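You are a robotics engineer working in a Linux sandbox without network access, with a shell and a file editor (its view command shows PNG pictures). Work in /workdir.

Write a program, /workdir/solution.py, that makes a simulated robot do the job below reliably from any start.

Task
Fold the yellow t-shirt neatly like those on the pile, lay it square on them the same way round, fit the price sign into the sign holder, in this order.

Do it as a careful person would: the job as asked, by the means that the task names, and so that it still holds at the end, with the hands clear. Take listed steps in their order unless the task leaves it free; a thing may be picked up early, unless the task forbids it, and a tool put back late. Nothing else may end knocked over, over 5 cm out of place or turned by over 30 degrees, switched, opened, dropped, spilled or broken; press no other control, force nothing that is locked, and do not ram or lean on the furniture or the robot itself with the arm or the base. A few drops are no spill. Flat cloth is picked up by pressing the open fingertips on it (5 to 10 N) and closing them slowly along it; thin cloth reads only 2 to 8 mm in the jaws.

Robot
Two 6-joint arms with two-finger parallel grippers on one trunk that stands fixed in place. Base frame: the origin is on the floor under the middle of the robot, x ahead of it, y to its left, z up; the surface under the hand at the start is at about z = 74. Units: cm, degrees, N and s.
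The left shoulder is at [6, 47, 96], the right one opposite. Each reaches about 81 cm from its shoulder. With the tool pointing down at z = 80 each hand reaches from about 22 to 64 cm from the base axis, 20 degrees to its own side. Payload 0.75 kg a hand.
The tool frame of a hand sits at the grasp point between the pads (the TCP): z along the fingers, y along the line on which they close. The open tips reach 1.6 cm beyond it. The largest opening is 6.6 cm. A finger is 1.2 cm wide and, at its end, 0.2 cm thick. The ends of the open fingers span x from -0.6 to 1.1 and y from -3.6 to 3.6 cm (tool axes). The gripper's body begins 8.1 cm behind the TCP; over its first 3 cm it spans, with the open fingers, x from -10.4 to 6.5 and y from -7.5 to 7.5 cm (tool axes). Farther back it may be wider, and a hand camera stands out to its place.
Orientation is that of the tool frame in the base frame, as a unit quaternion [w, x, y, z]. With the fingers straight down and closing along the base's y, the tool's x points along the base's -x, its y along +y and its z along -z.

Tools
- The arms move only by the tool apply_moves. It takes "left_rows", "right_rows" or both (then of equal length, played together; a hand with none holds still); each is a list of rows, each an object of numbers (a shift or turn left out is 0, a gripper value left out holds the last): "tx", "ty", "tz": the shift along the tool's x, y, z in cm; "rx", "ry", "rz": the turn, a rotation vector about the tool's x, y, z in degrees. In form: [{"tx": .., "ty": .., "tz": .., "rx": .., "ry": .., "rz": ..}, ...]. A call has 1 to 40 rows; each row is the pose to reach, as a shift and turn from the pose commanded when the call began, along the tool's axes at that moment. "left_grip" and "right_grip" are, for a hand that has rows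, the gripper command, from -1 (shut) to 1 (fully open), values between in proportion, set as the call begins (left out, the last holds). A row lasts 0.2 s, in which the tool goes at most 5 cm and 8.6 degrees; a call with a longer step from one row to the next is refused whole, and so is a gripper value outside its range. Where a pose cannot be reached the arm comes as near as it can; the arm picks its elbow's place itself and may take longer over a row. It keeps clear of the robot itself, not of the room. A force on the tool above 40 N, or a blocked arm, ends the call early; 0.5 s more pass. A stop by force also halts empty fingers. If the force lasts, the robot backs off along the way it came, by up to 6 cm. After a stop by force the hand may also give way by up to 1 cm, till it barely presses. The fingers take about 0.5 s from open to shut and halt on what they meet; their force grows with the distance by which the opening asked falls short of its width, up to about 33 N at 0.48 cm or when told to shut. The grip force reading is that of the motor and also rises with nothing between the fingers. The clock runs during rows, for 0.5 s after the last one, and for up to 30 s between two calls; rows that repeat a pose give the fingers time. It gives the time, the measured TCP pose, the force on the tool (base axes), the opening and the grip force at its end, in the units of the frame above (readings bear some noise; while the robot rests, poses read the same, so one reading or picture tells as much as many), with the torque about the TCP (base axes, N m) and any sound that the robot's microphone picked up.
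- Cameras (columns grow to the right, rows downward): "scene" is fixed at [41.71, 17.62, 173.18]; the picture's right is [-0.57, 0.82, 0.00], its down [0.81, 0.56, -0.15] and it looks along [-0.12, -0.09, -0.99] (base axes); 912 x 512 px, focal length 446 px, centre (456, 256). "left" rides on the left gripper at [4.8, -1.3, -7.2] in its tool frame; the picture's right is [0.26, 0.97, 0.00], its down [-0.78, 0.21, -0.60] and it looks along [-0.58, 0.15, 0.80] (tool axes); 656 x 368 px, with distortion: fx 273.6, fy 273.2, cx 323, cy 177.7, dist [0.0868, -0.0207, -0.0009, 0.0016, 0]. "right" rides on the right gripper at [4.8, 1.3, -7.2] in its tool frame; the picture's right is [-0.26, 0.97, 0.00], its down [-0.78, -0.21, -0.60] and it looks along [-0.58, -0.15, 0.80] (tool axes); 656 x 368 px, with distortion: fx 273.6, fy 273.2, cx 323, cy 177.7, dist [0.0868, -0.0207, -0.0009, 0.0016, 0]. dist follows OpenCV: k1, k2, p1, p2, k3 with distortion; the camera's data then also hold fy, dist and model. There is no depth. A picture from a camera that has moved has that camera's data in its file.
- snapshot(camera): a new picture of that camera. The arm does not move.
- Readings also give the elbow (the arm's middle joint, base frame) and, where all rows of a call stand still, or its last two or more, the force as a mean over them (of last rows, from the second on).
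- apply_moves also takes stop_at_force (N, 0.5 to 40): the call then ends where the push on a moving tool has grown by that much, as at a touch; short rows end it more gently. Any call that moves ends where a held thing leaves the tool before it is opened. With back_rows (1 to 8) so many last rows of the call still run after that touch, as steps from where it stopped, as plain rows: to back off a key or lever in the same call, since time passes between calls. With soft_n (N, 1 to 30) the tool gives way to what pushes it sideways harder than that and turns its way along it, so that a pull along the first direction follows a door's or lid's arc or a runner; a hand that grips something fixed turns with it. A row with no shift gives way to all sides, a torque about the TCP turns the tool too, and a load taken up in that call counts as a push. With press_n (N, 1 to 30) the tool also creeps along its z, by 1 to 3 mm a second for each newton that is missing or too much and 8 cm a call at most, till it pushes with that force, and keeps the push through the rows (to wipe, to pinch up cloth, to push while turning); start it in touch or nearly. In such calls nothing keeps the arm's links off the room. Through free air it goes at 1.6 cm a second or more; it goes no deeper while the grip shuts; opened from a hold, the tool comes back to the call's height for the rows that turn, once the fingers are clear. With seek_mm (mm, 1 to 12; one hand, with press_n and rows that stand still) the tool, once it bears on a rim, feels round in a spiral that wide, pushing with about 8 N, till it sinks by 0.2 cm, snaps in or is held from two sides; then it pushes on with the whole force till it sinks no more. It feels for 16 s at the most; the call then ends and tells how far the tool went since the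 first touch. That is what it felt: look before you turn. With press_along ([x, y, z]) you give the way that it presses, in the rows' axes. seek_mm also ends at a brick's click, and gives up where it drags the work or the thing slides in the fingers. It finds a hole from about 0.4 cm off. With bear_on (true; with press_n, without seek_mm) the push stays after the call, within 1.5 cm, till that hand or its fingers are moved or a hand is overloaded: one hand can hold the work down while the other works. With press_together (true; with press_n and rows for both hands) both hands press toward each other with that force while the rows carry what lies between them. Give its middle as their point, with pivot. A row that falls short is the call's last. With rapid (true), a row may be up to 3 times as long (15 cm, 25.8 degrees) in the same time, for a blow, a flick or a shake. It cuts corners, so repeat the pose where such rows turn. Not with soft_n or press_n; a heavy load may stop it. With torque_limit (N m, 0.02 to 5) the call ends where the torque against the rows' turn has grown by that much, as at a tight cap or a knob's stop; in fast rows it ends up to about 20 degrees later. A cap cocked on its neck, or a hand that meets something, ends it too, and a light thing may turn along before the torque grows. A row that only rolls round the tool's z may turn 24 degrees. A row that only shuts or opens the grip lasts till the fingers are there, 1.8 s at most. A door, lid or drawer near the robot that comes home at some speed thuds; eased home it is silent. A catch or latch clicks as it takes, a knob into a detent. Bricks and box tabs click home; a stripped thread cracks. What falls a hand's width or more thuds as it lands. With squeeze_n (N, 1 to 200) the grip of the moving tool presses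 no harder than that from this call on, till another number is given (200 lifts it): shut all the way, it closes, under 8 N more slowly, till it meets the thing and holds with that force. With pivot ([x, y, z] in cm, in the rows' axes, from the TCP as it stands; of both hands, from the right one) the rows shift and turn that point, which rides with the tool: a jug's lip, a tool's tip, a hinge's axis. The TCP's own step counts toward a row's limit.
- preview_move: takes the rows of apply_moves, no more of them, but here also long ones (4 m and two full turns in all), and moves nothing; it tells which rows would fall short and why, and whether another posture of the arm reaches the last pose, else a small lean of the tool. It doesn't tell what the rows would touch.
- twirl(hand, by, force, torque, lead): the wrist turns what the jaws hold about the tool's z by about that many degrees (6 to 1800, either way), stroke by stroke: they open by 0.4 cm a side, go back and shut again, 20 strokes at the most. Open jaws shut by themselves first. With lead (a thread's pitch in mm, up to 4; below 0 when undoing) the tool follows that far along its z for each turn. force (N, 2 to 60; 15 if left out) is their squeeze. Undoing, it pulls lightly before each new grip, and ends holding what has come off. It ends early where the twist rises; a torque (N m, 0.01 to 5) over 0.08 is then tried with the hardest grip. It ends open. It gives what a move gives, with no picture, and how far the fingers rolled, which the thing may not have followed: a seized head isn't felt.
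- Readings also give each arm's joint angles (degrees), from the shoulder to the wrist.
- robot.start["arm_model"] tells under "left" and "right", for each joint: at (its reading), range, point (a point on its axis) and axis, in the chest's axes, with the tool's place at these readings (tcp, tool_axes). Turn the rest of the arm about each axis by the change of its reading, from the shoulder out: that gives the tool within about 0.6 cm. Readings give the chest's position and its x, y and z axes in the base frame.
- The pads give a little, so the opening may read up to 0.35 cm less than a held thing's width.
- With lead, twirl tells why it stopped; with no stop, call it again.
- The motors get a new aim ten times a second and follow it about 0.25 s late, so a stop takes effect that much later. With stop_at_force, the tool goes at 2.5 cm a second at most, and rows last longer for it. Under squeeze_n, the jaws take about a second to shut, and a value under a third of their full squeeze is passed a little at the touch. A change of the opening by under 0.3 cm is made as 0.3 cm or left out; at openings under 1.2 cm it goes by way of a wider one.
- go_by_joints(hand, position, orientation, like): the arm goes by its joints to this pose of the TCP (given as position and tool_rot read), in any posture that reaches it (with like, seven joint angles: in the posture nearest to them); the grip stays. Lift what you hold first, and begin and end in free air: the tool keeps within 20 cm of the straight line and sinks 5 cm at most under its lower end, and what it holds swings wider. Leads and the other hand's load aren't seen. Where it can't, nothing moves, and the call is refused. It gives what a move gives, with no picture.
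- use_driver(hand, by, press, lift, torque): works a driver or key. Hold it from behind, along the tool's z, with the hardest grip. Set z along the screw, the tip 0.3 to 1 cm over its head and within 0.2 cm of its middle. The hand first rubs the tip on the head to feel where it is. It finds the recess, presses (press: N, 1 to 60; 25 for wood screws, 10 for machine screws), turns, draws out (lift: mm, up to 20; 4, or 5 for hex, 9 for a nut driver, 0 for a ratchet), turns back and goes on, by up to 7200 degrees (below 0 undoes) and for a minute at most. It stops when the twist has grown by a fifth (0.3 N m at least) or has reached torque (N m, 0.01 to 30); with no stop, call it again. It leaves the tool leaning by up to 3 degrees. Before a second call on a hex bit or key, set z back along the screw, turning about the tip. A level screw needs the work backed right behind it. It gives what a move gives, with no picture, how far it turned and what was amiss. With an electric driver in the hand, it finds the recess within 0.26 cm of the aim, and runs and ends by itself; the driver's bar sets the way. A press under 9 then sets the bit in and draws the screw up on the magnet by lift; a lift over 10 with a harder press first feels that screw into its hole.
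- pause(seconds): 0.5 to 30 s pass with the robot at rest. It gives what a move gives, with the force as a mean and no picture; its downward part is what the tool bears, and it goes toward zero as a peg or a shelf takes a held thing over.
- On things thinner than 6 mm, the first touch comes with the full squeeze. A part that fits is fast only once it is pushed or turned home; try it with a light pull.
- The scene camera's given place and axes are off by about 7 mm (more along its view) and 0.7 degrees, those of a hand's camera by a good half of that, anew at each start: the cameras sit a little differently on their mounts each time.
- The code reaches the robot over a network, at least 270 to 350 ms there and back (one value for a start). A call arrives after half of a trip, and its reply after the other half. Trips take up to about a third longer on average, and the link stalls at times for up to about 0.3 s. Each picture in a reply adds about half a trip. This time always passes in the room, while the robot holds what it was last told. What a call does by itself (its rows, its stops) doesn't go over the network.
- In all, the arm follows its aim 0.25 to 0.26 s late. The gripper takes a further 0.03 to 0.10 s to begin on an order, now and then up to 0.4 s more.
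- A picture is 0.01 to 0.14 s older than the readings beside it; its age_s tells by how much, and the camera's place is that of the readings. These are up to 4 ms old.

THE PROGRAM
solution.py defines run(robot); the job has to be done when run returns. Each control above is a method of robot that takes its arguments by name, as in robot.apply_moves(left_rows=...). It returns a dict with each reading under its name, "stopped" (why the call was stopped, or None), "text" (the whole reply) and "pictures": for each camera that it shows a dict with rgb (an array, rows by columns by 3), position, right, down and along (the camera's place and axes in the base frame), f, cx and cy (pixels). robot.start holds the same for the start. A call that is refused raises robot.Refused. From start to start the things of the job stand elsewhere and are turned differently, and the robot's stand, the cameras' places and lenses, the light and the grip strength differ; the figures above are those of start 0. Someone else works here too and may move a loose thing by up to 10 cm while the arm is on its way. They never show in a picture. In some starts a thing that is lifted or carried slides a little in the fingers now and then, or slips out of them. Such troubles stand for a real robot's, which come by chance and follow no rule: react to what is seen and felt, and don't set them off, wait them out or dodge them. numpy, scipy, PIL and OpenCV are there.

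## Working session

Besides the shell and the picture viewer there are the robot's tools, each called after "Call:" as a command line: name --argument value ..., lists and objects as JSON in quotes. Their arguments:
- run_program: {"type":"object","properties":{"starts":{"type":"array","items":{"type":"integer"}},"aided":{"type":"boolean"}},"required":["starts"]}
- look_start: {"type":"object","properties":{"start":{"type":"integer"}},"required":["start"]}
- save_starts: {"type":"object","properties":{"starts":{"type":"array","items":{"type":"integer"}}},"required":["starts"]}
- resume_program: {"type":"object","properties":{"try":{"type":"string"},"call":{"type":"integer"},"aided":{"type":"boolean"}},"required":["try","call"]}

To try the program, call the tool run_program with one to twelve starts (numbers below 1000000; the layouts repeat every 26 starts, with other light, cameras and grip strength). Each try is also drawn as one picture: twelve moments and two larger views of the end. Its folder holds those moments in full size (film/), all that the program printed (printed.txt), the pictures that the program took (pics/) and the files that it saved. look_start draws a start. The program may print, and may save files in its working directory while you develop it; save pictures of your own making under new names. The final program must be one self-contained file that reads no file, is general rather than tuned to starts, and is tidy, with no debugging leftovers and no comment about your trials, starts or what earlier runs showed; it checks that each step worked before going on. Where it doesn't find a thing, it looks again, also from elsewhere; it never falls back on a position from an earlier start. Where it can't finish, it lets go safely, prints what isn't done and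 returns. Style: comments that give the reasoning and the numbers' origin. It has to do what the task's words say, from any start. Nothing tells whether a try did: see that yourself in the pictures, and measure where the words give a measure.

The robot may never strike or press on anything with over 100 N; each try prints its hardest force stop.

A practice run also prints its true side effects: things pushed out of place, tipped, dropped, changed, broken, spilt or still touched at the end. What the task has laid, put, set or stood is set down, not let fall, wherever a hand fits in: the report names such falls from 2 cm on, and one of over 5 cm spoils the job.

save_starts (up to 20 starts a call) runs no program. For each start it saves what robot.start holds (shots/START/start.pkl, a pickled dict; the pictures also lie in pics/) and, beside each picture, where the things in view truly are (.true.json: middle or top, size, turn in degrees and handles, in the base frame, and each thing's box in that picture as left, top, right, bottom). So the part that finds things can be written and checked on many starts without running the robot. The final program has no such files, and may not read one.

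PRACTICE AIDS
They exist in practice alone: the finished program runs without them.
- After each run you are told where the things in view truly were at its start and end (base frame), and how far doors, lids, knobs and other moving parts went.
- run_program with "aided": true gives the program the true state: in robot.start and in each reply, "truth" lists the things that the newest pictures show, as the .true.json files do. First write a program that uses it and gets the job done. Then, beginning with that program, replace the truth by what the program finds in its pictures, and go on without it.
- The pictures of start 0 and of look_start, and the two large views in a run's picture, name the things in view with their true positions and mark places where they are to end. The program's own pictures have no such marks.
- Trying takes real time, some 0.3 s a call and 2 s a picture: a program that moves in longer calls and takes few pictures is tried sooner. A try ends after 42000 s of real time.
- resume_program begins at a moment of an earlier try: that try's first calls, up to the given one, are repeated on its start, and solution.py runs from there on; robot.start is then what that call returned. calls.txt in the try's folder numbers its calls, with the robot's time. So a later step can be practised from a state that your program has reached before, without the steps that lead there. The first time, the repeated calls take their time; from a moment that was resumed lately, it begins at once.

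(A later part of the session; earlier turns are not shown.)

```bash
cd /workdir && cat src/p1.py; cat src/p2.py
```

```text
"""Fold the yellow t-shirt, lay it on the pile, then fit the price sign into its holder.

Units are cm, degrees and N, in the base frame. A "heading" is an angle about the vertical,
0 being straight ahead.
"""
import copy
from typing import NamedTuple

import cv2
import numpy as np
from scipy import ndimage
from scipy.optimize import least_squares, minimize
from scipy.spatial.transform import Rotation as Rot

TABLE = 74.0
HANDS = ("left", "right")
SHOULDER = {"left": np.array([6.0, 47.0, 96.0]), "right": np.array([6.0, -47.0, 96.0])}
UP = np.array([0.0, 0.0, 1.0])
TIP = 1.6                       # the fingertips' reach beyond the TCP
HELD = 0.08                     # cloth in the jaws reads 0.12 cm or more, empty jaws 0.05 at most

# Sizes of the things, as measured on them.
PILE_LONG, PILE_WIDE, PILE_TOP = 22.9, 18.9, 78.2
STACK_TOP = 81.5                # with the folded shirt on it
SIGN_WIDE, SIGN_THICK, SIGN_HIGH = 5.0, 1.2, 5.0
HOLDER_LONG, HOLDER_WIDE, HOLDER_TOP = 8.0, 4.15, 76.0
SLOT_FLOOR = 74.6
MAY_STAY = (3.6, 22.0)          # a pile moved and turned by less is safely within 5 cm and 30 degrees

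# The shirt is doubled across first, on the pile. Both long folds then come from one move: it hangs
# from its right crease and is laid on the pile again with a turn of direction at the left crease.
HALF = 22.2                     # from the hem to the pinches that leave the hem level with the shoulders
NECK = 21.8                     # from the cross fold to the neck then
SEAM = 14.1                     # from the middle to the pinches at the side seams, 1.8 cm inside them
SLEEVE = 22.3                   # from the middle to the pinches at the sleeves' ends
SPREAD_FROM = (-1.0, -2.5)      # the hands' line, about the hem: it lands that much ahead and to the left
CREASE = 8.1                    # from the middle to the long folds, which bulge by 1 cm more
NEAR_PINCH, FAR_PINCH = 2.2, 19.8   # from the cross fold to the left and the right hand's pinch
TRAIL = 25.5                    # the doubled shirt is laid over this way, so that it trails flat
DOUBLED = (-11.0, CREASE - 4.7)  # its fold's middle on the pile: both pinches have the pile under them
LAID = 8.7                      # from the pile's middle to these pinches, when the shirt is level with its ends


class Trouble(Exception):
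    """A step did not work; the message says what was seen or felt."""


class Slip(Trouble):
    """The shirt has left the fingers."""


# ---------------------------------------------------------------- geometry

def vec(*values):
    return np.array(values, float)


def at(point, z):
    """The point moved to height z."""
    return vec(point[0], point[1], z)


def unit(v):
    return v / np.linalg.norm(v)


def way(heading):
    angle = np.radians(heading)
    return np.stack([np.cos(angle), np.sin(angle), 0 * angle], -1)


def heading_of(v):
    return np.degrees(np.arctan2(v[..., 1], v[..., 0]))


def wrap(angle):
    return (angle + 180) % 360 - 180


def nearest_turn(angle, target, period=180):
    """The angle, plus whole periods, that is nearest to the target."""
    return angle + period * round((target - angle) / period)


def ramp(x, zero, one):
    return np.clip((x - zero) / (one - zero), 0, 1)


def combinations(*ranges):
    return np.stack(np.meshgrid(*ranges, indexing="ij"), -1).reshape(-1, len(ranges)).astype(float)


class Place:
    """A point on the table with a heading: the frame in which a flat thing is described."""

    def __init__(self, origin, heading):
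        self.origin, self.heading = at(origin, 0), float(heading)
        self.ahead, self.left = way(heading), way(heading + 90)

    def __call__(self, ahead, left=0.0, z=0.0):
        return self.origin + self.ahead * ahead + self.left * left + UP * z

    def to_base(self, points):
        return self.origin + points @ np.array([self.ahead, self.left, UP])

    def to_own(self, points):
        return (points - self.origin) @ np.array([self.ahead, self.left, UP]).T

    def gap(self, other):
        """How far another place is from this one, and by how much it is turned."""
        return np.linalg.norm(other.origin - self.origin), abs(wrap(other.heading - self.heading))

    def near(self, other, cm, degrees):
        return bool(np.all(np.array(self.gap(other)) <= (cm, degrees)))

    def outside(self, points, long, wide):
        """How far points lie outside a rectangle about the origin; negative within it."""
        own = np.abs(self.to_own(points))
        return np.maximum(own[..., 0] - long / 2, own[..., 1] - wide / 2)


# ---------------------------------------------------------------- arms

UPPER_ARM, FOREARM, HAND = 30.59, 30.0, 20.0      # from the robot's arm model


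def aim(heading, tilt=0.0):
    """The tool pointing down, then tipped toward the heading; its jaws close level, across it."""
    z = way(heading) * np.sin(np.radians(tilt)) - UP * np.cos(np.radians(tilt))
    y = way(heading + 90)
    return Rot.from_matrix(np.stack([np.cross(y, z), y, z], 1))


def bearing(hand, point):
    return heading_of(point - SHOULDER[hand])


def distance(hand, points):
    return np.linalg.norm((points - SHOULDER[hand])[..., :2], axis=-1)


def reach(z, tilt=None):
    """How far from its shoulder a hand gets at height z, with that tilt or else with the best.

    The shoulder's stop leaves the elbow 30.23 out and at z = 100.65 at the lowest.
    """
    if tilt is None:
        return 30.23 + np.sqrt(np.maximum((FOREARM + HAND) ** 2 - (z - 100.65) ** 2, 0))
    t = np.radians(tilt)
    return 30.23 + HAND * np.sin(t) + np.sqrt(np.maximum(FOREARM ** 2 - (z + HAND * np.cos(t) - 100.65) ** 2, 0))


def forearm(hand, point, turn):
    """For a pose of the tool: the reach to spare (cm) and the direction of the forearm."""
    wrist = point - HAND * turn.apply(UP) - SHOULDER[hand]
    out, span = np.hypot(*wrist[:2]), np.linalg.norm(wrist)
    rise = np.arctan2(wrist[2], out)
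    straight = UPPER_ARM + FOREARM
    spare = straight - span if rise > np.radians(8.75) else FOREARM - np.hypot(out - 30.23, wrist[2] - 4.65)
    span = min(span, straight - 0.01)
    rise += np.arccos((UPPER_ARM ** 2 + span ** 2 - FOREARM ** 2) / (2 * UPPER_ARM * span))
    return spare, unit(wrist - UPPER_ARM * (unit(at(wrist, 0)) * np.cos(rise) + UP * np.sin(rise)))


def posture(hand, point, turn):
    """The reach to spare (cm) and the bend of the wrist (degrees, below 0 if bent upward)."""
    spare, direction = forearm(hand, point, turn)
    along = turn.apply(UP)
    bend = np.degrees(np.arccos(np.clip(direction @ along, -1, 1)))
    return spare, np.copysign(bend, np.cross(direction, along) @ way(bearing(hand, point) + 90))


def swung(pose, pivot, axis, angle):
    turn = Rot.from_rotvec(axis * angle, degrees=True)
    return pivot + turn.apply(pose[0] - pivot), turn * pose[1]


def rolled(hand, pose, angle):
    """The pose after a turn of the forearm about its length."""
    return swung(pose, pose[0] - HAND * pose[1].apply(UP), forearm(hand, *pose)[1], angle)


def true_pose(hand, read, errors):
    """Where a tool is that is read at a pose, given the errors (waist, forearm, x, y) of its arm."""
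    point, turn = swung(rolled(hand, read, errors[1]), SHOULDER[hand], UP, errors[0])
    return point + at(errors[2:], 0), turn


def read_pose(hand, true, errors):
    return rolled(hand, swung((true[0] - at(errors[2:], 0), true[1]), SHOULDER[hand], UP, -errors[0]), -errors[1])


def leaned(hand, point, turn, spare=1.2, wish=0.0):
    """The pose, with the tool tipped away from the shoulder enough to reach the point, and on
    to the lean wished for, as long as the wrist stays bent: a straight one may roll the forearm over."""
    axis = way(bearing(hand, point) - 90)
    for lean in np.arange(0, 125, 1.5):
        option = Rot.from_rotvec(axis * lean, degrees=True) * turn
        room, bend = posture(hand, point, option)
        if bend < 15 or (bend < 114 and room >= spare and lean >= wish):     # the wrist's stop is at 126
            break
    return point, option


def radial(hand, point, tilt=0.0, twist=0.0):
    """The easiest pose at a point: the tool in the arm's own plane, twisted about its length."""
    return leaned(hand, point, aim(bearing(hand, point) + twist), wish=tilt)


def carrying(hand, point, tilt=0.0, twist=0.0):
    """A pose for carrying cloth, aimed higher by the sag of the arm: 2 cm when it is stretched."""
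    out = distance(hand, point)
    point = point + UP * 2 * ramp(out, 50, 78)
    point = point - way(bearing(hand, point)) * max(out - reach(point[2]) + 1, 0)
    return radial(hand, point, tilt, np.clip(twist, -160, 160))


def touching(point, heading, tilt):
    """The pose in which both fingertips rest on a surface at that point."""
    turn = aim(heading, tilt)
    return point - TIP * turn.apply(UP) + UP * 0.5 * np.sin(np.radians(tilt)), turn


def level(hand, point, heading, least=0.0):
    """Heading and tilt for fingertips resting at a point, as near as can be to the heading wished
    for or its opposite. Beyond 50 degrees of tilt the hand's camera would touch the surface."""
    outward, options = bearing(hand, point), []
    for heading in np.linspace(nearest_turn(heading, outward), outward, 9):
        for tilt in np.arange(least, 48, 2.5):
            spare, bend = posture(hand, *touching(point, heading, tilt))
            if spare >= 1 and abs(bend) > 12:
                return heading, tilt
            options.append((spare, heading, tilt))
    return max(options)[1:]


def between(hand, a, b, share):
    """A pose on the way from a to b. Lean and twist are blended as seen from the arm's plane,
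    for a nearly straight wrist that has to lean sideways makes the forearm roll over."""
    def parts(point, turn):
        own = Rot.from_euler("z", -bearing(hand, point), degrees=True) * turn * aim(0).inv()
        x, y, z = own.apply(UP)
        lean = vec(-y, x, 0) * np.arccos(np.clip(z, -1, 1)) / max(np.hypot(x, y), 1e-9)
        return lean + UP * (Rot.from_rotvec(lean).inv() * own).as_rotvec()[2]

    point = a[0] + (b[0] - a[0]) * share
    mixed = parts(*a) * (1 - share) + parts(*b) * share
    return point, (Rot.from_euler("z", bearing(hand, point), degrees=True) * Rot.from_rotvec(at(mixed, 0))
                   * Rot.from_rotvec(UP * mixed[2]) * aim(0))


class Arms:
    """Moves the hands through poses (point, rotation) given in the base frame."""

    def __init__(self, robot):
        self.robot, self.reply = robot, robot.start
        self.errors = {hand: np.zeros(4) for hand in HANDS}
        self.aimed = {hand: self.pose(hand) for hand in HANDS}

    def reading(self, hand):
        w, x, y, z = self.reply[hand + "_tool_rot"]
        return np.array(self.reply[hand + "_position"], float), Rot.from_quat([x, y, z, w])

    def pose(self, hand):
        return true_pose(hand, self.reading(hand), self.errors[hand])

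    def told(self, hand, pose):
        return read_pose(hand, pose, self.errors[hand])

    def set_errors(self, hand, errors):
        self.aimed[hand] = true_pose(hand, self.told(hand, self.aimed[hand]), errors)
        self.errors[hand] = errors

    def tip(self, hand):
        point, turn = self.pose(hand)
        return point + TIP * turn.apply(UP)

    def lag(self, hand):
        """Where the hand is, less where it is told to be: the soft joints trail and sag."""
        return self.pose(hand)[0] - self.aimed[hand][0]

    def opening(self, hand):
        return self.reply[hand + "_opening"]

    def play(self, rows, jaws=None, **options):
        """One row for each pose, jaws being openings in cm. True if all rows ran to their end."""
        for first in range(0, len(next(iter(rows.values()))), 40):
            call = {hand + "_grip": float(np.clip(width / 3.3 - 1, -1, 1)) for hand, width in (jaws or {}).items()}
            for hand, poses in rows.items():
                origin, axes = self.told(hand, self.aimed[hand])
                steps = [[*axes.inv().apply(point - origin), *(axes.inv() * turn).as_rotvec(degrees=True)]
                         for point, turn in (self.told(hand, pose) for pose in poses[first:first + 40])]
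                call[hand + "_rows"] = [dict(zip(("tx", "ty", "tz", "rx", "ry", "rz"), np.round(step, 3).tolist()))
                                        for step in steps]
            self.reply = self.robot.apply_moves(**call, **options)
            cut = bool(self.reply["stopped"]) or "out of reach" in self.reply["text"]
            for hand, poses in rows.items():
                self.aimed[hand] = poses[first:first + 40][-1]
            self.note(rows)  #DEV
            for hand in rows:
                if cut or "press_n" in options or "soft_n" in options:
                    self.aimed[hand] = self.pose(hand)
            if cut:
                return False
        return True

    def cut_up(self, routes, step, keep_in_reach):
        rows = {hand: [] for hand in routes}
        last = dict(self.aimed)
        for goals in zip(*routes.values()):
            goals = dict(zip(routes, goals))
            # A row may turn by 8.6 degrees at most.
            count = max(max(np.linalg.norm(point - last[hand][0]) / step,
                            np.degrees((last[hand][1].inv() * turn).magnitude()) / 7.5)
                        for hand, (point, turn) in goals.items())
            count = max(1, int(np.ceil(count - 1e-6)))
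            for hand, goal in goals.items():
                for i in range(1, count):
                    pose = between(hand, last[hand], goal, i / count)
                    short = keep_in_reach and posture(hand, *pose)[0] < 0.8
                    rows[hand].append(leaned(hand, *pose, spare=0.8) if short else pose)
                rows[hand].append(goal)
            last.update(goals)
        return rows

    def move(self, routes, jaws=None, step=4.5, hold=0, stops=0, **options):
        """Take each hand along its list of poses, in rows of that step, then hold for some rows.

        A call ends at a row that falls short, so the rest is sent again. After a stop that is
        done only so many times, at half the speed, and not if a hand has lost what it held.
        """
        routes = self.cut_up(routes, step, True)
        for attempt in range(5):
            rows = self.cut_up(routes, step, False)
            if self.play({hand: poses + poses[-1:] * hold for hand, poses in rows.items()}, jaws, **options):
                return True
            misses = sum(np.linalg.norm([point - self.pose(hand)[0] for point, _ in poses], axis=1)
                         for hand, poses in routes.items())
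            rest = misses.argmin() + 2
            if self.reply["stopped"]:
                stops, step = stops - 1 if all(self.opening(hand) > HELD for hand in routes) else -1, step / 2
            if stops < 0 or rest >= len(misses):
                break
            routes = {hand: poses[rest:] for hand, poses in routes.items()}
            for hand, poses in routes.items():
                if attempt and f"{hand} hand out of reach" in self.reply["text"] and poses[0][0][2] > 87:
                    self.jump(hand, poses[0])
        return False

    def go(self, hand, *poses, jaws=None, **options):
        return self.move({hand: poses}, None if jaws is None else {hand: jaws}, **options)

    def settle(self, hand, pose, tries=3, **options):
        """Go to a pose, then aim past it by as much as the hand trails."""
        self.go(hand, pose, **options)
        for _ in range(tries):
            miss = pose[0] - self.pose(hand)[0]
            if np.linalg.norm(miss) < 0.15:
                break
            self.go(hand, (self.aimed[hand][0] + 0.8 * miss, pose[1]), hold=1)

    def creep(self, hand, pose, heights, **options):
        """Pass these heights over a pose in a straight line, making up at each for what the hand has
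        missed: the joints' friction takes it 1 cm aside as it begins to rise or sink. False if stopped."""
        return all(self.go(hand, (self.aimed[hand][0] + 0.9 * (pose[0] + UP * height - self.pose(hand)[0]), pose[1]),
                           step=1, hold=1, **options) for height in heights)

    def touch_down(self, poses, jaws):
        """Bring the open fingertips from above to where they just touch, at these poses."""
        self.move({hand: [leaned(hand, point + UP * height, turn, 0.6) for height in (7, 2.4)]
                   for hand, (point, turn) in poses.items()}, jaws)
        self.move({hand: [(point - at(self.lag(hand), -0.3), turn)] for hand, (point, turn) in poses.items()}, step=0.8)

    def lift(self, hands, height, **options):
        return self.move({hand: [leaned(hand, self.aimed[hand][0] + UP * height, self.aimed[hand][1])] for hand in hands}, **options)

    def set_jaws(self, jaws, **options):
        return self.play({hand: [self.aimed[hand]] for hand in jaws}, jaws, **options)

    def pressing(self, hand, force):
        """The options for a call that presses straight down."""
        return {"press_n": force, "press_along": self.aimed[hand][1].inv().apply(-UP).tolist()}

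    def press(self, hand, force):
        """Press straight down, till the hand sinks no more."""
        for _ in range(3):
            before = self.pose(hand)[0][2]
            self.play({hand: [self.aimed[hand]] * 5}, **self.pressing(hand, force))
            if before - self.pose(hand)[0][2] < 0.9:
                return

    def jump(self, hand, pose):
        """Go by the joints, elbow up and forearm unrolled; this also frees a locked, straight arm."""
        point, turn = self.told(hand, pose)
        x, y, z, w = turn.as_quat().tolist()
        waist = bearing(hand, pose[0]) * (1 if hand == "right" else -1)
        try:
            self.reply = self.robot.go_by_joints(hand=hand, position=point.tolist(), orientation=[w, x, y, z],
                                                 like=[float(waist), 0, 0, 90, 0, float(posture(hand, *pose)[1]), 0])
        except self.robot.Refused:
            self.play(self.cut_up(self.cut_up({hand: [pose]}, 4.5, True), 4.5, False))
            return
        self.aimed[hand] = self.pose(hand) if self.reply["stopped"] else pose
        self.note([hand])  #DEV

    def park(self, hands=HANDS):
        """Lift the hands and swing them out to the sides, out of the scene camera's view."""
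        lifts = {hand: [leaned(hand, at(self.aimed[hand][0], max(self.aimed[hand][0][2], 96)), self.aimed[hand][1])]
                 for hand in hands if self.pose(hand)[0][2] < 95}
        if lifts:
            self.move(lifts)
        for hand in hands:
            pose = radial(hand, SHOULDER[hand] + way(30 if hand == "left" else -30) * 30 + UP * 14)
            if np.linalg.norm(self.pose(hand)[0] - pose[0]) > 5:
                self.jump(hand, pose)
```

```bash
cd /workdir && grep -n "def fit_errors" -A32 src/p3.py; grep -n "def fingertip_offset" -A32 src/p3.py; grep -n "^class View" -A45 src/p3.py; ls shots | tr '\n' ' '; cat shots/19/pics/000_scene.true.json 2>/dev/null | head -c 2500
```

```text
222:def fit_errors(picture, sightings):
223-    """The errors of the scene camera (shift, turn) and of both arms, from sightings of fingertips.
224-
225-    A sighting is (hand, pose as read, the tip's pixel). An arm's waist and forearm are read
226-    wrongly by angles that cancel at the tip when the tool points down, 64 cm from the waist's
227-    axis and 20 cm from the forearm's; with a straight wrist the tip is up to 3 cm off.
228-    """
229-    def misfit(x):
230-        camera = Camera(picture, x[:3], Rot.from_rotvec(x[3:6], degrees=True))
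231-        errors = dict(zip(HANDS, x[6:].reshape(2, 4)))
232-        terms = [x[:6] / vec(0.6, 0.6, 1.0, 0.6, 0.6, 0.6)]
233-        for waist, roll, dx, dy in errors.values():
234-            terms.append([waist / 1.3, (roll + 3.2 * waist) / 0.6, dx / 0.3, dy / 0.3])
235-        for hand, read, pixel in sightings:
236-            point, turn = true_pose(hand, read, errors[hand])
237-            tip = point + TIP * turn.apply(UP)
238-            off = (camera.project(tip) - pixel) / camera.focal * (camera.position - tip)[2] / 0.15
239-            terms.append(off / (1 + off @ off / 9) ** 0.25)       # a stray sighting counts less
240-        return np.concatenate(terms)
241-
242-    x = least_squares(misfit, np.zeros(14)).x
243-    return (x[:3], Rot.from_rotvec(x[3:6], degrees=True)), dict(zip(HANDS, x[6:].reshape(2, 4)))
244-
245-
246-def mount_error(view, point, turn):
247-    """How far a hand's camera sits from its given place, in the axes of the tool at that pose.
248-    It is told by the dark open fingers against the table; None if they don't stand out."""
249-    # A finger's last 2 cm as the camera sees it: its inner edge, its tip and its back.
250-    finger = np.array([(-0.32, 3.3, -0.4), (0.06, 3.3, TIP), (1.1, 3.3, 1.5), (1.42, 4.32, -0.5)])
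251-    points, normals = [], []
252-    for side in (1, -1):
253-        corners = point + turn.apply(finger * (1, side, 1))
254-        for a, b in zip(corners, corners[1:]):
199:def fingertip_offset(view, empty, tip, along):
200-    """Where a picture shows the shut fingers' tip, less where it is read; None if it is hidden.
201-
202-    The fingers are the grey wedge that the picture without hands doesn't show.
203-    """
204-    ray = tip - view.position
205-    place = Place(tip, heading_of(along - ray * along[2] / ray[2]))
206-    steps = np.arange(-6, 6, 0.1)
207-    own = np.stack(np.meshgrid(steps, steps, tip[2], indexing="ij"), -1)[:, :, 0]
208-    points = place.to_base(own)
209-    labels, count = ndimage.label(ndimage.binary_opening(view.sample("grey", points) - empty.sample("grey", points) > 0.4))
210-    if not count:
211-        return None
212-    wedge = own[labels == np.bincount(labels.ravel())[1:].argmax() + 1]
213-    back = wedge[:, 0].max() - wedge[:, 0]
214-    end = wedge[back < 0.25].mean(0)
215-    # The wedge widens by 0.9 cm for each cm; the gripper's body, if it hides the tip, is blunt.
216-    widths = [np.ptp(wedge[back < depth, 1]) for depth in (0.55, 1.55)]
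217-    if widths[0] > 1.3 or not 0.8 < widths[1] < 3 or not view.sees(place(end[0] + 1, end[1], tip[2])[None])[0]:
218-        return None
219-    return place(end[0] + 0.3, end[1]) - place.origin
220-
221-
222-def fit_errors(picture, sightings):
223-    """The errors of the scene camera (shift, turn) and of both arms, from sightings of fingertips.
224-
225-    A sighting is (hand, pose as read, the tip's pixel). An arm's waist and forearm are read
226-    wrongly by angles that cancel at the tip when the tool points down, 64 cm from the waist's
227-    axis and 20 cm from the forearm's; with a straight wrist the tip is up to 3 cm off.
228-    """
229-    def misfit(x):
230-        camera = Camera(picture, x[:3], Rot.from_rotvec(x[3:6], degrees=True))
231-        errors = dict(zip(HANDS, x[6:].reshape(2, 4)))
27:class View(Camera):
28-    """A picture, sorted into the colours of the job."""
29-
30-    def __init__(self, picture, shift=np.zeros(3), turn=Rot.identity()):
31-        super().__init__(picture, shift, turn)
32-        # Colour ratios are taken relative to the green table's, which cancels the camera's
33-        # colour cast and most of the shadows.
34-        rgb = cv2.GaussianBlur(picture["rgb"].astype(np.float32), (0, 0), 0.7)
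35-        r, g, b = np.moveaxis(np.log(rgb + 4), -1, 0)
36-        ratios = np.stack([r - g, b - g, g], -1)
37-        greenish = (r - g < -0.1) & (b - g < -0.05) & (rgb[..., 1] > 50)
38-        table_colour = np.median(ratios[greenish], axis=0) if greenish.mean() > 0.02 else vec(-0.19, -0.25, 4.8)
39-        red, blue, light = np.moveaxis(ratios - table_colour, -1, 0).astype(np.float32)
40-        # Clusters as (red, blue): table (0, 0), cloth (0.4, -0.4), holder (0.7, -0.05), sign and
41-        # robot (0.3, 0.2), the print's mountain (0.1, 0.6) and sun (1.05, -0.15).
42-        neutral = ramp(blue + 0.5 * red, 0.08, 0.26) * ramp(red, 0.60, 0.45) * ramp(blue - red, 0.45, 0.30)
43-        self.maps = {
44-            "table": ramp(red, 0.26, 0.10) * ramp(red, -0.26, -0.16) * ramp(blue, 0.20, 0.10),
45-            "cloth": ramp(red, 0.12, 0.30) * ramp(blue + 1.3 * np.maximum(red - 0.42, 0), -0.05, -0.25),
46-            "holder": ramp(red, 0.25, 0.55) * ramp(blue, -0.32, -0.20) * ramp(light, -0.05, -0.25),
47-            "grey": neutral * ramp(light, 0.25, 0.05),
48-            "sign": ramp(red, 0.06, 0.24) * ramp(red, 0.60, 0.45) * ramp(blue, -0.15, -0.02) * ramp(light, -0.1, -0.4),
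49-            "sign top": neutral * ramp(red - blue, 0.42, 0.26),     # it may glare as bright as the table
50-            "mountain": ramp(blue, 0.35, 0.50) * ramp(light, -1.0, -0.8),
51-            "sun": ramp(red, 0.75, 0.90) * ramp(light, -0.65, -0.50),
52-            "light": light,
53-        }
54-
55-    def sample(self, colour, points):
56-        """How much the picture shows of a colour at these points; NaN where they are out of view."""
57-        uv = self.project(points)
58-        return ndimage.map_coordinates(self.maps[colour], [uv[..., 1], uv[..., 0]], order=1, cval=np.nan)
59-
60-    def sees(self, points):
61-        return ~np.isnan(self.sample("table", points))
62-
63-
64-class Chart:
65-    """A grid over the ground that the arms can reach, to see pictures as from straight above."""
66-    STEP = 0.25
67-    POINTS = np.stack(np.meshgrid(np.arange(15, 95, STEP), np.arange(-50, 75, STEP), 0.0, indexing="ij"), -1)[:, :, 0]
68-
69-    @classmethod
70-    def of(cls, view, colour, z):
71-        return view.sample(colour, cls.POINTS + UP * z)
72-
0 1 10 11 12 13 14 15 157 158 16 17 172 173 18 181 19 2 20 21 22 23 24 25 26 27 28 29 3 30 31 32 33 34 35 36 37 38 39 4 40 41 42 43 44 45 5 6 7 8 9 {"time_s": 0.0, "things": [{"name": "yellow t-shirt", "centre": [60.5, 17.1, 77.2], "corners": [[65.3, 5.3, 74.6], [66.9, 22.3, 79.8], [53.6, 27.1, 74.4], [51.3, 14.9, 75.3]], "top_z": 84.4, "own_corners": [[52.3, 16.2, 74.2], [59.3, 17.6, 74.2], [64.7, 6.5, 74.1], [55.3, 24.9, 74.1]], "lies_open": 0.19, "neck": [68.1, 14.2, 74.5], "box": [533, 134, 638, 240]}, {"name": "price sign", "centre": [34.6, -15.6, 76.5], "size": [5.0, 1.2, 5.0], "yaw": -66.0, "tilt": 0, "foot_top_z": [74.0, 79.0], "box": [461, 356, 481, 384]}, {"name": "sign holder", "top": [38.5, -14.0,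 74.6], "size": [5.3, 1.5], "yaw": -90.0}, {"name": "folded yellow t-shirt", "centre": [57.4, -16.0, 77.1], "size": [18.9, 22.9, 2.1], "yaw": -83.0, "tilt": 0, "foot_top_z": [76.1, 78.2], "box": [530, 298, 663, 418]}, {"name": "folded yellow t-shirt", "centre": [57.5, -15.3, 75.0], "size": [18.9, 22.9, 2.1], "yaw": -86.0, "tilt": 0, "foot_top_z": [73.8, 76.2], "box": [526, 299, 623, 413]}]}
```

```bash
cd /workdir && ls -d runs/04[3-9]_* runs/050_* | sed 's/runs.//;s/_start/:/' | tr '\n' ' '; echo; head -5 dev/ce.py dev/cf.py; python3 dev/xr.py 043 046 048 050 | cut -c1-220
```

```text
043:157 043:158 043:160 043:161 043:169 043:172 043:173 043:174 043:175 043:180 043:181 043:199 044:158 044:160 044:161 044:164 044:169 044:172 044:173 044:174 044:175 044:180 044:181 044:190 045:158 045:160 045:161 045:164 045:169 045:172 045:173 045:174 045:175 045:180 045:181 045:190 046:210 046:212 046:213 046:216 046:217 046:221 046:224 046:225 046:226 046:227 046:231 046:233 047:234 047:235 047:236 047:237 047:238 047:239 047:240 047:241 047:242 047:243 047:244 047:245 048:246 048:247 048:249 048:250 048:251 048:253 048:256 048:259 048:261 048:268 048:270 048:287 049:298 049:299 049:300 049:301 049:302 049:303 049:304 049:305 049:306 049:307 049:308 049:310 050:157 050:175 050:224 050:235 050:243 050:244 050:253 050:287 050:302 050:304 050:305 050:310 
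==> dev/ce.py <==
"""camera error at the holder, sign, pile after calibration (DEV logs)"""
import sys,pickle; sys.path.insert(0,'/workdir/dev')
from pk import *
np.set_printoptions(precision=2,suppress=True,linewidth=240,sign=' ',floatmode='fixed')
R=np.load('/tmp/xr.npy'); out=[]

==> dev/cf.py <==
"""cf.py runs: seam pinch positions vs fold offset"""
import sys; sys.path.insert(0,'/workdir/dev')
from pk import *
for run in sys.argv[1:]:
  for d in sorted(glob.glob(f'/workdir/runs/{run}_start*')):
043 157 h -63 H22.2 tuck0.0 hem [-0.6  0.6] L 1 [-0.1  0.0  0.3] 0.34 R 1 [-0.0 -0.1 -0.5] 0.31 pinch 22.2 21.5 -> hem [ 20.8  21.1] neck 18.3 diff   2.5   2.8 cal 7 [ 0.2 -0.5 -0.2 -0.1  0.2 -0.4  0.0  0.2]
043 158 h  -5 H22.2 tuck0.0 hem [ 1.3  1.5] L 1 [-0.2 -0.0  0.2] 0.23 R 1 [-0.0  0.1  0.3] 0.29 pinch 20.2 20.7 -> hem [ 19.4  19.6] neck 20.7 diff  -1.3  -1.2 cal 8 [-0.2  0.6 -0.1  0.1 -0.0 -0.1  0.1 -0.1]
043 160 h -35 H22.2 tuck-0.0 hem [ 0.8  0.9] L 1 [-0.2  0.0  0.3] 0.34 R 2 [ 0.0 -0.0  0.1] 0.31 pinch 20.6 21.3 -> hem [ 19.8  18.0] neck 20.3 diff  -0.5  -2.3 cal 8 [-0.4  1.5  0.0  0.3 -2.2  6.7  0.0 -0.3]
043 161 h -42 H22.2 tuck-0.0 hem [ 0.3  0.3] L 1 [ 0.3  0.3  0.4] 0.27 R 1 [-0.1 -0.2  0.0] 0.21 pinch 21.7 21.8 -> hem [ 18.8  20.3] neck 20.3 diff  -1.5  -0.0 cal 7 [ 0.2 -0.3  0.1  0.1  1.1 -3.2 -0.2  0.1]
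043 169 h -68 H22.2 tuck-0.0 hem [ 7.0  1.2] L 1 [-0.1  0.1  0.3] 0.34 R 1 [ 0.0 -0.1 -0.1] 0.30 pinch 14.6 21.0 -> hem [ 20.1  21.3] neck 20.5 diff  -0.4   0.8 cal 8 [-0.3  0.9 -0.0  0.1  0.3 -0.9  0.1 -0.1]
043 172 h -12 H22.2 tuck0.0 hem [ 0.9  0.4] L 1 [-0.2  0.1  0.1] 0.29 R 1 [-0.1 -0.1  0.2] 0.35 pinch 20.6 21.7 -> hem [ 19.9  20.4] neck 20.5 diff  -0.5  -0.1 cal 7 [-0.3  1.1  0.1  0.2  1.1 -3.5 -0.0 -0.2]
043 173 h -45 H22.2 tuck-0.0 hem [ 0.2 -0.2] L 1 [ 0.1  0.1  0.5] 0.30 R 1 [-0.2 -0.2 -0.1] 0.32 pinch 21.6 22.2 -> hem [ 19.3  20.1] neck 20.4 diff  -1.1  -0.3 cal 8 [ 0.6 -1.7  0.0  0.1  0.2 -0.6 -0.1 -0.0]
043 174 h -39 H22.2 tuck0.0 hem [-0.8 -0.5] L 3 [-0.3 -0.2  0.0] 0.29 R 1 [ 0.3  0.2  0.5] 0.20 pinch 22.2 23.0 -> hem [ 16.4  19.1] neck 20.5 diff  -4.1  -1.4 cal 8 [ 0.1 -0.8 -0.2 -0.2 -0.3  0.8  0.2  0.1]
043 175 h -34 H22.2 tuck-0.0 hem [ 1.3  1.7] L 3 [-0.7 -0.6 -0.3] 0.32 R 1 [-0.1  0.0 -0.1] 0.21 pinch 19.7 20.4 -> hem [ 14.3  20.2] neck 21.9 diff  -7.6  -1.6 cal 8 [-0.0  0.2  0.0  0.1  0.8 -2.8 -0.1 -0.1]
043 180 h -52 H22.2 tuck-0.0 hem [ 0.2  1.0] L 1 [-0.2 -0.0  0.2] 0.26 R 1 [ 0.1 -0.1 -0.4] 0.30 pinch 21.3 21.3 -> hem [ 20.0  20.5] neck 20.8 diff  -0.8  -0.3 cal 8 [-0.1  0.3  0.0 -0.0 -0.6  1.9 -0.0 -0.2]
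043 181 h -37 H22.2 tuck-0.0 hem [ 0.2  0.0] L 1 [ 0.5  0.5  0.7] 0.32 R 1 [-0.2 -0.1  0.1] 0.28 pinch 21.9 22.0 -> hem [ 18.2  20.2] neck 20.1 diff  -1.9   0.0 cal 8 [-1.1  3.6  0.2  0.1  0.0 -0.2 -0.1 -0.1]
043 199 h -44 H22.2 tuck-0.0 hem [ 0.1  0.3] L 1 [-0.1  0.0  0.2] 0.35 R 1 [-0.1  0.0  0.2] 0.30 pinch 21.6 21.9 -> hem [ 18.7  18.9] neck 20.0 diff  -1.3  -1.1 cal 8 [ 0.5 -1.8  0.1 -0.0  0.2 -0.5 -0.1 -0.0]
046 210 h -55 H22.2 tuck-0.0 hem [ 1.0  1.4] L 1 [-0.1  0.1  0.4] 0.24 R 1 [ 0.1 -0.0 -0.2] 0.35 pinch 20.6 20.9 -> hem [ 18.1  21.5] neck 21.5 diff  -3.4  -0.0 cal 8 [-0.2  0.6 -0.1  0.1  0.0 -0.2  0.0 -0.1]
046 212 h -52 H22.2 tuck0.0 hem [ 0.4  1.1] L 2 [ 0.1  0.2  0.4] 0.30 R 1 [ 0.0 -0.0 -0.1] 0.30 pinch 21.4 21.1 -> hem [ 19.2  21.1] neck 19.2 diff  -0.0   1.9 cal 7 [-0.2  0.5 -0.3  0.0 -2.1  6.8  0.1 -0.1]
046 213 h -38 H22.2 tuck0.0 hem [ 0.4  0.6] L 1 [-0.2  0.0  0.2] 0.26 R 1 [ 0.1  0.0 -0.1] 0.20 pinch 21.1 21.7 -> hem [ 19.5  20.9] neck 21.2 diff  -1.6  -0.2 cal 8 [ 0.1 -0.2  0.2 -0.0  1.0 -2.6 -0.2  0.1]
046 216 h -24 H22.2 tuck-0.0 hem [-0.3 -0.2] L 1 [ 0.0  0.2  0.2] 0.36 R 1 [-0.1 -0.0  0.2] 0.24 pinch 22.0 22.3 -> hem [ 20.7  21.4] neck 19.8 diff   0.9   1.6 cal 8 [ 0.9 -2.9 -0.0 -0.1  0.9 -3.1  0.0  0.1]
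046 217 h -59 H22.2 tuck-0.0 hem [ 0.6  0.6] L 1 [-0.1  0.1  0.3] 0.32 R 1 [ 0.2  0.0 -0.1] 0.32 pinch 21.0 21.8 -> hem [ 18.6  20.4] neck 20.2 diff  -1.6   0.2 cal 8 [ 0.2 -0.5  0.1 -0.1  0.6 -1.4 -0.2  0.1]
046 221 h -65 H22.2 tuck0.0 hem [ 0.5 -0.3] L 1 [-0.0 -0.0  0.3] 0.27 R 1 [ 0.0 -0.0  0.1] 0.31 pinch 21.2 22.5 -> hem [ 18.0  22.3] neck 19.4 diff  -1.3   2.9 cal 8 [-0.7  1.9 -0.2  0.2  0.2 -0.9  0.1 -0.2]
046 224 h -43 H22.2 tuck-0.0 hem [ 1.2  1.3] L 1 [-0.3 -0.1  0.1] 0.30 R 1 [-0.0  0.0 -0.3] 0.23 pinch 20.2 20.9 -> hem [ 18.3  20.2] neck 21.5 diff  -3.2  -1.3 cal 8 [-0.3  0.8  0.0  0.1  1.3 -4.1 -0.1  0.0]
046 225 h -55 H22.2 tuck-0.0 hem [ 0.4  0.1] L 1 [ 0.1  0.3  0.5] 0.32 R 1 [-0.1 -0.2 -0.3] 0.34 pinch 21.5 22.0 -> hem [ 19.1  19.9] neck 20.2 diff  -1.1  -0.3 cal 8 [ 0.5 -1.4  0.0  0.1  0.3 -1.1  0.0 -0.2]
046 226 h -42 H22.2 tuck-0.0 hem [ 4.8  1.5] L 1 [ 0.5  0.6  0.8] 0.29 R 1 [-0.7 -0.6 -0.2] 0.19 pinch 17.4 20.0 -> hem [ 20.6  18.3] neck 19.9 diff   0.7  -1.6 cal 8 [ 0.4 -1.3 -0.1  0.1 -0.3  0.6  0.0 -0.2]
046 231 h -45 H22.2 tuck0.0 hem [ 0.1  0.3] L 2 [-0.2 -0.2  0.2] 0.27 R 2 [ 0.1  0.1 -0.0] 0.30 pinch 21.4 22.1 -> hem [ 16.9  21.3] neck 19.9 diff  -3.0   1.3 cal 8 [-0.1  0.4 -0.2 -0.0 -0.3  0.9  0.2  0.0]
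046 233 h -44 H22.2 tuck0.0 hem [-0.4 -0.1] L 1 [-0.1 -0.0  0.4] 0.27 R 1 [-0.1 -0.1 -0.2] 0.30 pinch 22.0 22.2 -> hem [ 18.0  21.2] neck 19.9 diff  -1.9   1.3 cal 8 [-0.7  2.4  0.1 -0.2  0.1 -0.2 -0.1  0.2]
048 246 h -12 H22.2 tuck-0.0 hem [ 0.3  0.2] L 1 [-0.1 -0.0  0.3] 0.35 R 1 [ 0.1  0.2  0.4] 0.43 pinch 21.3 22.1 -> hem [ 19.6  19.7] neck 13.7 diff   5.8   6.0 cal 8 [-0.9  3.0  0.0 -0.1 -0.3  0.8  0.0  0.0]
048 249 h -54 H22.2 tuck-0.0 hem [ 0.2  0.2] L 1 [-0.3 -0.1  0.1] 0.36 R 1 [-0.0 -0.2 -0.4] 0.32 pinch 21.2 22.0 -> hem [ 19.4  21.7] neck 20.3 diff  -1.0   1.4 cal 8 [ 0.9 -2.9 -0.0  0.3 -0.5  1.6 -0.0 -0.3]
048 250 h -44 H22.2 tuck-0.0 hem [ 1.2  1.1] L 1 [-0.1 -0.1  0.2] 0.40 R 1 [ 0.1  0.0 -0.1] 0.36 pinch 20.4 21.1 -> hem [ 18.2  20.4] neck 7.3 diff  10.9  13.1 cal 8 [-0.2  0.7  0.0  0.0  1.3 -4.1 -0.1 -0.1]
048 251 h -50 H22.2 tuck0.0 hem [ 0.4  0.1] L 1 [ 0.1  0.2  0.3] 0.31 R 1 [ 0.1  0.1 -0.1] 0.31 pinch 21.5 22.2 -> hem [ 18.4  20.5] neck 19.9 diff  -1.5   0.6 cal 8 [ 0.5 -1.6  0.1  0.0  0.2 -0.5 -0.1 -0.1]
048 251 h -44 H22.2 tuck-0.0 hem [ 8.0 -0.1] L 1 [ 0.0  0.2  0.5] 0.27 R 1 [ 0.1  0.0 -0.1] 0.31 pinch 13.7 22.3 -> hem [ 18.6  20.3] neck 20.2 diff  -1.6   0.1 cal 8 [ 0.5 -1.6  0.1  0.0  0.2 -0.5 -0.1 -0.1]
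048 253 h -55 H22.2 tuck-0.0 hem [ 0.8  1.4] L 1 [-0.2 -0.1  0.1] 0.28 R 1 [ 0.1 -0.1 -0.3] 0.28 pinch 20.7 20.9 -> hem [ 20.0  20.6] neck 21.2 diff  -1.2  -0.6 cal 8 [-0.2  1.0  0.1  0.1  0.9 -2.6 -0.3 -0.2]
048 253 h -57 H22.2 tuck0.0 hem [ 1.3  1.2] L 1 [ 0.0  0.0  0.4] 0.32 R 1 [-0.0 -0.1 -0.3] 0.24 pinch 20.4 21.0 -> hem [ 18.4  20.6] neck 21.5 diff  -3.2  -1.0 cal 8 [-0.2  1.0  0.1  0.1  0.9 -2.6 -0.3 -0.2]
048 256 h -65 H22.2 tuck-0.0 hem [ 0.7  0.6] L 1 [-0.3  0.0  0.2] 0.32 R 1 [ 0.1 -0.0 -0.2] 0.27 pinch 20.8 21.7 -> hem [ 20.0  20.2] neck 20.6 diff  -0.6  -0.4 cal 8 [ 0.4 -1.1  0.1  0.1 -0.5  1.4  0.0 -0.1]
048 256 h -66 H22.2 tuck0.0 hem [ 0.8  0.5] L 1 [-0.0 -0.0  0.2] 0.32 R 1 [-0.1 -0.2 -0.4] 0.29 pinch 20.8 21.6 -> hem [ 18.9  19.3] neck 20.2 diff  -1.2  -0.8 cal 8 [ 0.4 -1.1  0.1  0.1 -0.5  1.4  0.0 -0.1]
048 259 h -48 H22.2 tuck-0.0 hem [-0.1 -0.3] L 1 [-0.0  0.1  0.3] 0.27 R 1 [-0.3 -0.4 -0.3] 0.30 pinch 21.8 22.2 -> hem [ 17.8  20.1] neck 19.5 diff  -1.7   0.7 cal 8 [-0.7  2.4  0.1 -0.1 -0.1  0.2 -0.0  0.1]
048 259 h -46 H22.2 tuck0.0 hem [-0.2  0.9] L 1 [ 0.6  0.6  0.8] 0.27 R 1 [ 0.0 -0.1 -0.3] 0.27 pinch 22.5 21.3 -> hem [ 17.5  20.0] neck 19.1 diff  -1.7   0.9 cal 8 [-0.7  2.4  0.1 -0.1 -0.1  0.2 -0.0  0.1]
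048 261 h -53 H22.2 tuck-0.0 hem [-0.1 -0.3] L 1 [-0.1  0.1  0.3] 0.31 R 1 [ 0.1  0.1 -0.3] 0.29 pinch 21.7 22.6 -> hem [ 19.7  20.6] neck 19.3 diff   0.3   1.2 cal 7 [-0.1  0.1 -0.4  0.2 -0.3  0.5  0.5 -0.3]
048 261 h -50 H22.2 tuck0.0 hem [ 6.6 -0.5] L 1 [ 0.4  0.4  0.6] 0.34 R 1 [ 0.1  0.0 -0.1] 0.26 pinch 15.5 22.8 -> hem [ 19.8  20.0] neck 19.4 diff   0.4   0.6 cal 7 [-0.1  0.1 -0.4  0.2 -0.3  0.5  0.5 -0.3]
048 270 h -62 H22.2 tuck-0.0 hem [ 1.3  0.8] L 1 [-0.2 -0.0  0.3] 0.34 R 1 [ 0.0 -0.1 -0.3] 0.34 pinch 20.2 21.4 -> hem [ 18.1  20.8] neck 20.1 diff  -2.0   0.8 cal 7 [-0.7  2.4  0.2  0.0  0.4 -0.8 -0.2 -0.0]
048 287 h -62 H22.2 tuck0.0 hem [-0.0  0.3] L 1 [-0.2  0.1  0.4] 0.33 R 1 [-0.0 -0.0 -0.2] 0.33 pinch 21.5 21.9 -> hem [ 19.7  20.9] neck 19.0 diff   0.7   2.0 cal 8 [ 0.2 -1.0 -0.3  0.0 -0.1  0.0  0.2 -0.1]
048 287 h -60 H22.2 tuck0.0 hem [-0.4 -0.1] L 1 [-0.0  0.2  0.5] 0.31 R 1 [ 0.1 -0.1 -0.3] 0.29 pinch 22.0 22.4 -> hem [ 21.2  20.8] neck 18.5 diff   2.7   2.3 cal 8 [ 0.2 -1.0 -0.3  0.0 -0.1  0.0  0.2 -0.1]
050 157 h -61 H22.2 tuck-0.0 hem [-0.9  0.7] L 1 [ 0.2  0.3  0.5] 0.29 R 1 [ 0.1  0.0 -0.3] 0.29 pinch 22.7 21.6 -> hem [ 21.5  21.1] neck 18.0 diff   3.5   3.1 cal 7 [ 0.2 -0.5 -0.2 -0.1  0.2 -0.2  0.0  0.2]
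050 157 h -59 H22.2 tuck0.0 hem [-0.8  0.3] L 1 [ 0.2  0.4  0.6] 0.31 R 1 [ 0.1 -0.1 -0.3] 0.39 pinch 22.8 22.0 -> hem [ 20.5  21.1] neck 15.4 diff   5.1   5.7 cal 7 [ 0.2 -0.5 -0.2 -0.1  0.2 -0.2  0.0  0.2]
050 224 h -43 H22.2 tuck-0.0 hem [ 1.1  1.4] L 1 [-0.3 -0.1  0.1] 0.31 R 1 [ 0.1  0.1  0.0] 0.30 pinch 20.3 21.0 -> hem [ 18.6  20.1] neck 20.7 diff  -2.1  -0.6 cal 8 [-0.2  0.7  0.0  0.0  1.3 -4.1 -0.1  0.0]
050 235 h -61 H22.2 tuck-0.0 hem [-0.2 -0.7] L 1 [ 0.3  0.3  0.6] 0.28 R 1 [ 0.0 -0.1 -0.3] 0.28 pinch 22.1 23.0 -> hem [ 20.4  21.1] neck 17.8 diff   2.6   3.3 cal 8 [-0.1 -0.1 -0.4  0.1 -0.2  0.2  0.3 -0.1]
050 235 h -58 H22.2 tuck0.0 hem [ 0.6 -1.0] L 1 [ 0.1  0.1  0.4] 0.32 R 1 [ 0.1 -0.1 -0.5] 0.28 pinch 21.1 23.2 -> hem [ 19.5  21.2] neck 19.5 diff   0.1   1.8 cal 8 [-0.1 -0.1 -0.4  0.1 -0.2  0.2  0.3 -0.1]
050 243 h -48 H22.2 tuck-0.0 hem [ 0.9  0.4] L 1 [ 0.1  0.1  0.4] 0.29 R 1 [ 0.0  0.0 -0.3] 0.29 pinch 20.9 21.8 -> hem [ 18.2  20.9] neck 20.8 diff  -2.6   0.2 cal 8 [ 0.1 -0.4  0.1 -0.1  0.6 -1.8 -0.1  0.1]
050 253 h -55 H22.2 tuck0.0 hem [ 1.7  1.2] L 1 [ 0.0  0.1  0.4] 0.32 R 1 [ 0.0 -0.0 -0.1] 0.24 pinch 20.0 21.0 -> hem [ 19.8  20.4] neck 20.8 diff  -1.0  -0.4 cal 8 [-0.2  0.9  0.1  0.1  0.9 -2.8 -0.2 -0.2]
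050 287 h -59 H22.2 tuck0.0 hem [-0.3  0.5] L 1 [ 0.0  0.2  0.5] 0.26 R 1 [ 0.1 -0.1 -0.4] 0.31 pinch 22.1 21.8 -> hem [ 18.8  21.2] neck 18.9 diff  -0.1   2.3 cal 8 [ 0.3 -1.1 -0.3  0.0 -0.1  0.0  0.2 -0.0]
050 302 h -12 H22.2 tuck0.0 hem [ 0.5  1.0] L 1 [-0.2  0.0  0.0] 0.33 R 1 [-0.1 -0.1  0.2] 0.21 pinch 21.0 21.2 -> hem [ 19.9  20.4] neck 20.5 diff  -0.7  -0.1 cal 7 [ 0.1 -0.2  0.0 -0.0  1.0 -3.5  0.1  0.1]
050 304 h -41 H22.2 tuck-0.0 hem [ 2.6  1.1] L 1 [-0.1 -0.1  0.4] 0.32 R 2 [ 0.1  0.1  0.1] 0.29 pinch 19.0 21.2 -> hem [ 18.0  21.7] neck 19.3 diff  -1.2   2.4 cal 8 [ 0.3 -1.0  0.0  0.1 -0.3  0.9  0.0 -0.1]
050 305 h -48 H22.2 tuck-0.0 hem [ 2.0  1.9] L 2 [ 0.5  0.6  0.6] 0.32 R 1 [ 0.1 -0.1 -0.2] 0.31 pinch 20.2 20.4 -> hem [ 15.9  19.2] neck 21.6 diff  -5.7  -2.4 cal 8 [-0.2  0.9  0.1  0.2  0.9 -2.9 -0.1 -0.2]
050 310 h -55 H22.2 tuck-0.0 hem [ 0.9  0.8] L 1 [-0.1  0.0  0.2] 0.26 R 1 [-0.0 -0.2 -0.3] 0.26 pinch 20.6 21.3 -> hem [ 19.0  20.7] neck 21.3 diff  -2.3  -0.6 cal 8 [-0.1  0.5 -0.1  0.2 -0.6  1.9 -0.1 -0.2]
```

```bash
cd /workdir && cat dev/ce.py; python3 dev/ce.py 2>&1 | tail -60 | cut -c1-200; sed -n 1,26p src/p3.py; head -c 1800 runs/049_start305/calls.txt
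```

```text
"""camera error at the holder, sign, pile after calibration (DEV logs)"""
import sys,pickle; sys.path.insert(0,'/workdir/dev')
from pk import *
np.set_printoptions(precision=2,suppress=True,linewidth=240,sign=' ',floatmode='fixed')
R=np.load('/tmp/xr.npy'); out=[]
for run in sys.argv[1:]:
  for d in sorted(glob.glob(f'runs/{run}_start*')):
    try: L=open(d+'/log.txt').read().split('\n'); S=pickle.load(open(d+'/snaps.pkl','rb'))
    except FileNotFoundError: continue
    i=next(i for i,l in enumerate(L) if l.startswith('SURVEY')); q=nums(L[i]); n=max(int(l.split()[1]) for l in L[:i] if re.match(r'  snap \d+ scene',l))
    T=[s for s in S if s['n']==n][0]['truth']
    g=lambda k:np.array(T[k][0]['centre'][:2]) if k in T and 'centre' in T[k][0] else np.full(2,np.nan)
    e=[np.array(q[0:2])-g('sign holder'),np.array(q[3:5])-g('price sign'),np.array(q[6:8])-np.mean([t['centre'][:2] for t in T.get('folded yellow t-shirt',[{'centre':[np.nan]*2}])],0)]
    r=R[(R[:,0]==int(run))&(R[:,1]==int(d.split('start')[1]))]
    if not len(r): continue
    r=r[0]; a=way(r[2])[:2]
    cal=nums(next(l for l in L if l.startswith('CAL')))
    print(run,d.split('start')[1].ljust(3),*e,'along %5.2f'%(-e[0]@a),'v',r[5:7],'neck %.1f'%r[22],np.array(cal[1:7]))
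    out.append([*e[0],*e[1],*e[2],-e[0]@a,*r[5:7],r[22]])
out=np.array(out); print(np.nanmean(out,0),np.nanstd(out,0))
/workdir/dev/ce.py:20: RuntimeWarning: Mean of empty slice
  out=np.array(out); print(np.nanmean(out,0),np.nanstd(out,0))
numpy/lib/_nanfunctions_impl.py:2015: RuntimeWarning: Degrees of freedom <= 0 for slice.
  var = nanvar(a, axis=axis, dtype=dtype, out=out, ddof=ddof,
nan nan

# ---------------------------------------------------------------- pictures

class Camera:
    """The camera of a picture, shifted and turned from where the picture says it is."""

    def __init__(self, picture, shift=np.zeros(3), turn=Rot.identity()):
        self.position = np.array(picture["position"], float) + shift
        self.axes = turn.apply([picture["right"], picture["down"], picture["along"]])
        self.focal = vec(picture["f"], picture.get("fy", picture["f"]))
        self.centre = vec(picture["cx"], picture["cy"])
        self.dist = picture.get("dist")

    def project(self, points):
        own = (points - self.position) @ self.axes.T
        xy = own[..., :2] / np.maximum(own[..., 2:], 1e-3)
        if self.dist is not None:
            k1, k2, p1, p2, k3 = self.dist
            x, y = xy[..., 0], xy[..., 1]
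            r2 = np.minimum(x * x + y * y, 3.0)       # the model folds back beyond the picture
            radial = 1 + k1 * r2 + k2 * r2 ** 2 + k3 * r2 ** 3
            xy = np.stack([x * radial + 2 * p1 * x * y + p2 * (r2 + 2 * x * x),
                           y * radial + p1 * (r2 + 2 * y * y) + 2 * p2 * x * y], -1)
        return xy * self.focal + self.centre


1 2.5 s go_by_joints
2 5.1 s go_by_joints
3 5.4 s snapshot
4 10.7 s apply_moves
5 11.0 s snapshot
6 13.0 s apply_moves
7 13.3 s snapshot
8 16.2 s apply_moves
9 16.5 s snapshot
10 18.5 s apply_moves
11 18.8 s snapshot
12 20.6 s apply_moves
13 20.9 s snapshot
14 25.1 s go_by_joints
15 29.0 s go_by_joints
16 29.3 s snapshot
17 29.9 s snapshot
18 30.8 s snapshot
19 36.1 s apply_moves
20 36.4 s snapshot
21 37.7 s apply_moves
22 40.0 s go_by_joints
23 42.7 s snapshot
24 47.2 s apply_moves
25 47.5 s snapshot
26 49.7 s apply_moves
27 52.1 s apply_moves
28 54.2 s apply_moves
29 55.4 s apply_moves
30 57.0 s apply_moves
31 58.0 s apply_moves
32 60.2 s go_by_joints
33 60.5 s snapshot
34 66.2 s apply_moves
35 66.5 s snapshot
36 68.3 s apply_moves
37 69.8 s apply_moves
38 71.6 s apply_moves
39 75.0 s apply_moves
40 76.2 s apply_moves
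41 77.4 s apply_moves
42 79.8 s go_by_joints
43 80.1 s snapshot
44 81.0 s snapshot
45 87.4 s apply_moves
46 87.7 s snapshot
47 91.0 s apply_moves
48 92.4 s apply_moves
49 94.2 s apply_moves
50 95.4 s apply_moves
51 97.0 s apply_moves
52 98.8 s apply_moves
53 100.0 s apply_moves
54 101.5 s apply_moves
55 102.7 s apply_moves
56 104.3 s apply_moves
57 105.7 s apply_moves
58 107.5 s apply_moves
59 109.3 s apply_moves
60 110.6 s apply_moves
61 111.6 s apply_moves
62 117.0 s apply_moves
63 119.7 s apply_moves
64 123.4 s apply_moves
65 125.6 s apply_moves
66 130.9 s apply_moves
67 132.1 s apply_moves
68 133.8 s apply_moves
69 135.2 s apply_moves
70 137.4 s go_by_joints
71 139.9 s go_by_joints
72 140.2 s snapshot
73 146.4 s apply_moves
74 146.8 s snapshot
75 150.0 s apply_moves
76 151.4 s apply_moves
77 153.2 s apply_moves
78 154.8 s apply_moves
79 156.4 s apply_moves
80 157.4 s apply_moves
81 158.4 s apply_moves
82 160.2 s apply_moves
83 162.8 s apply_moves
```

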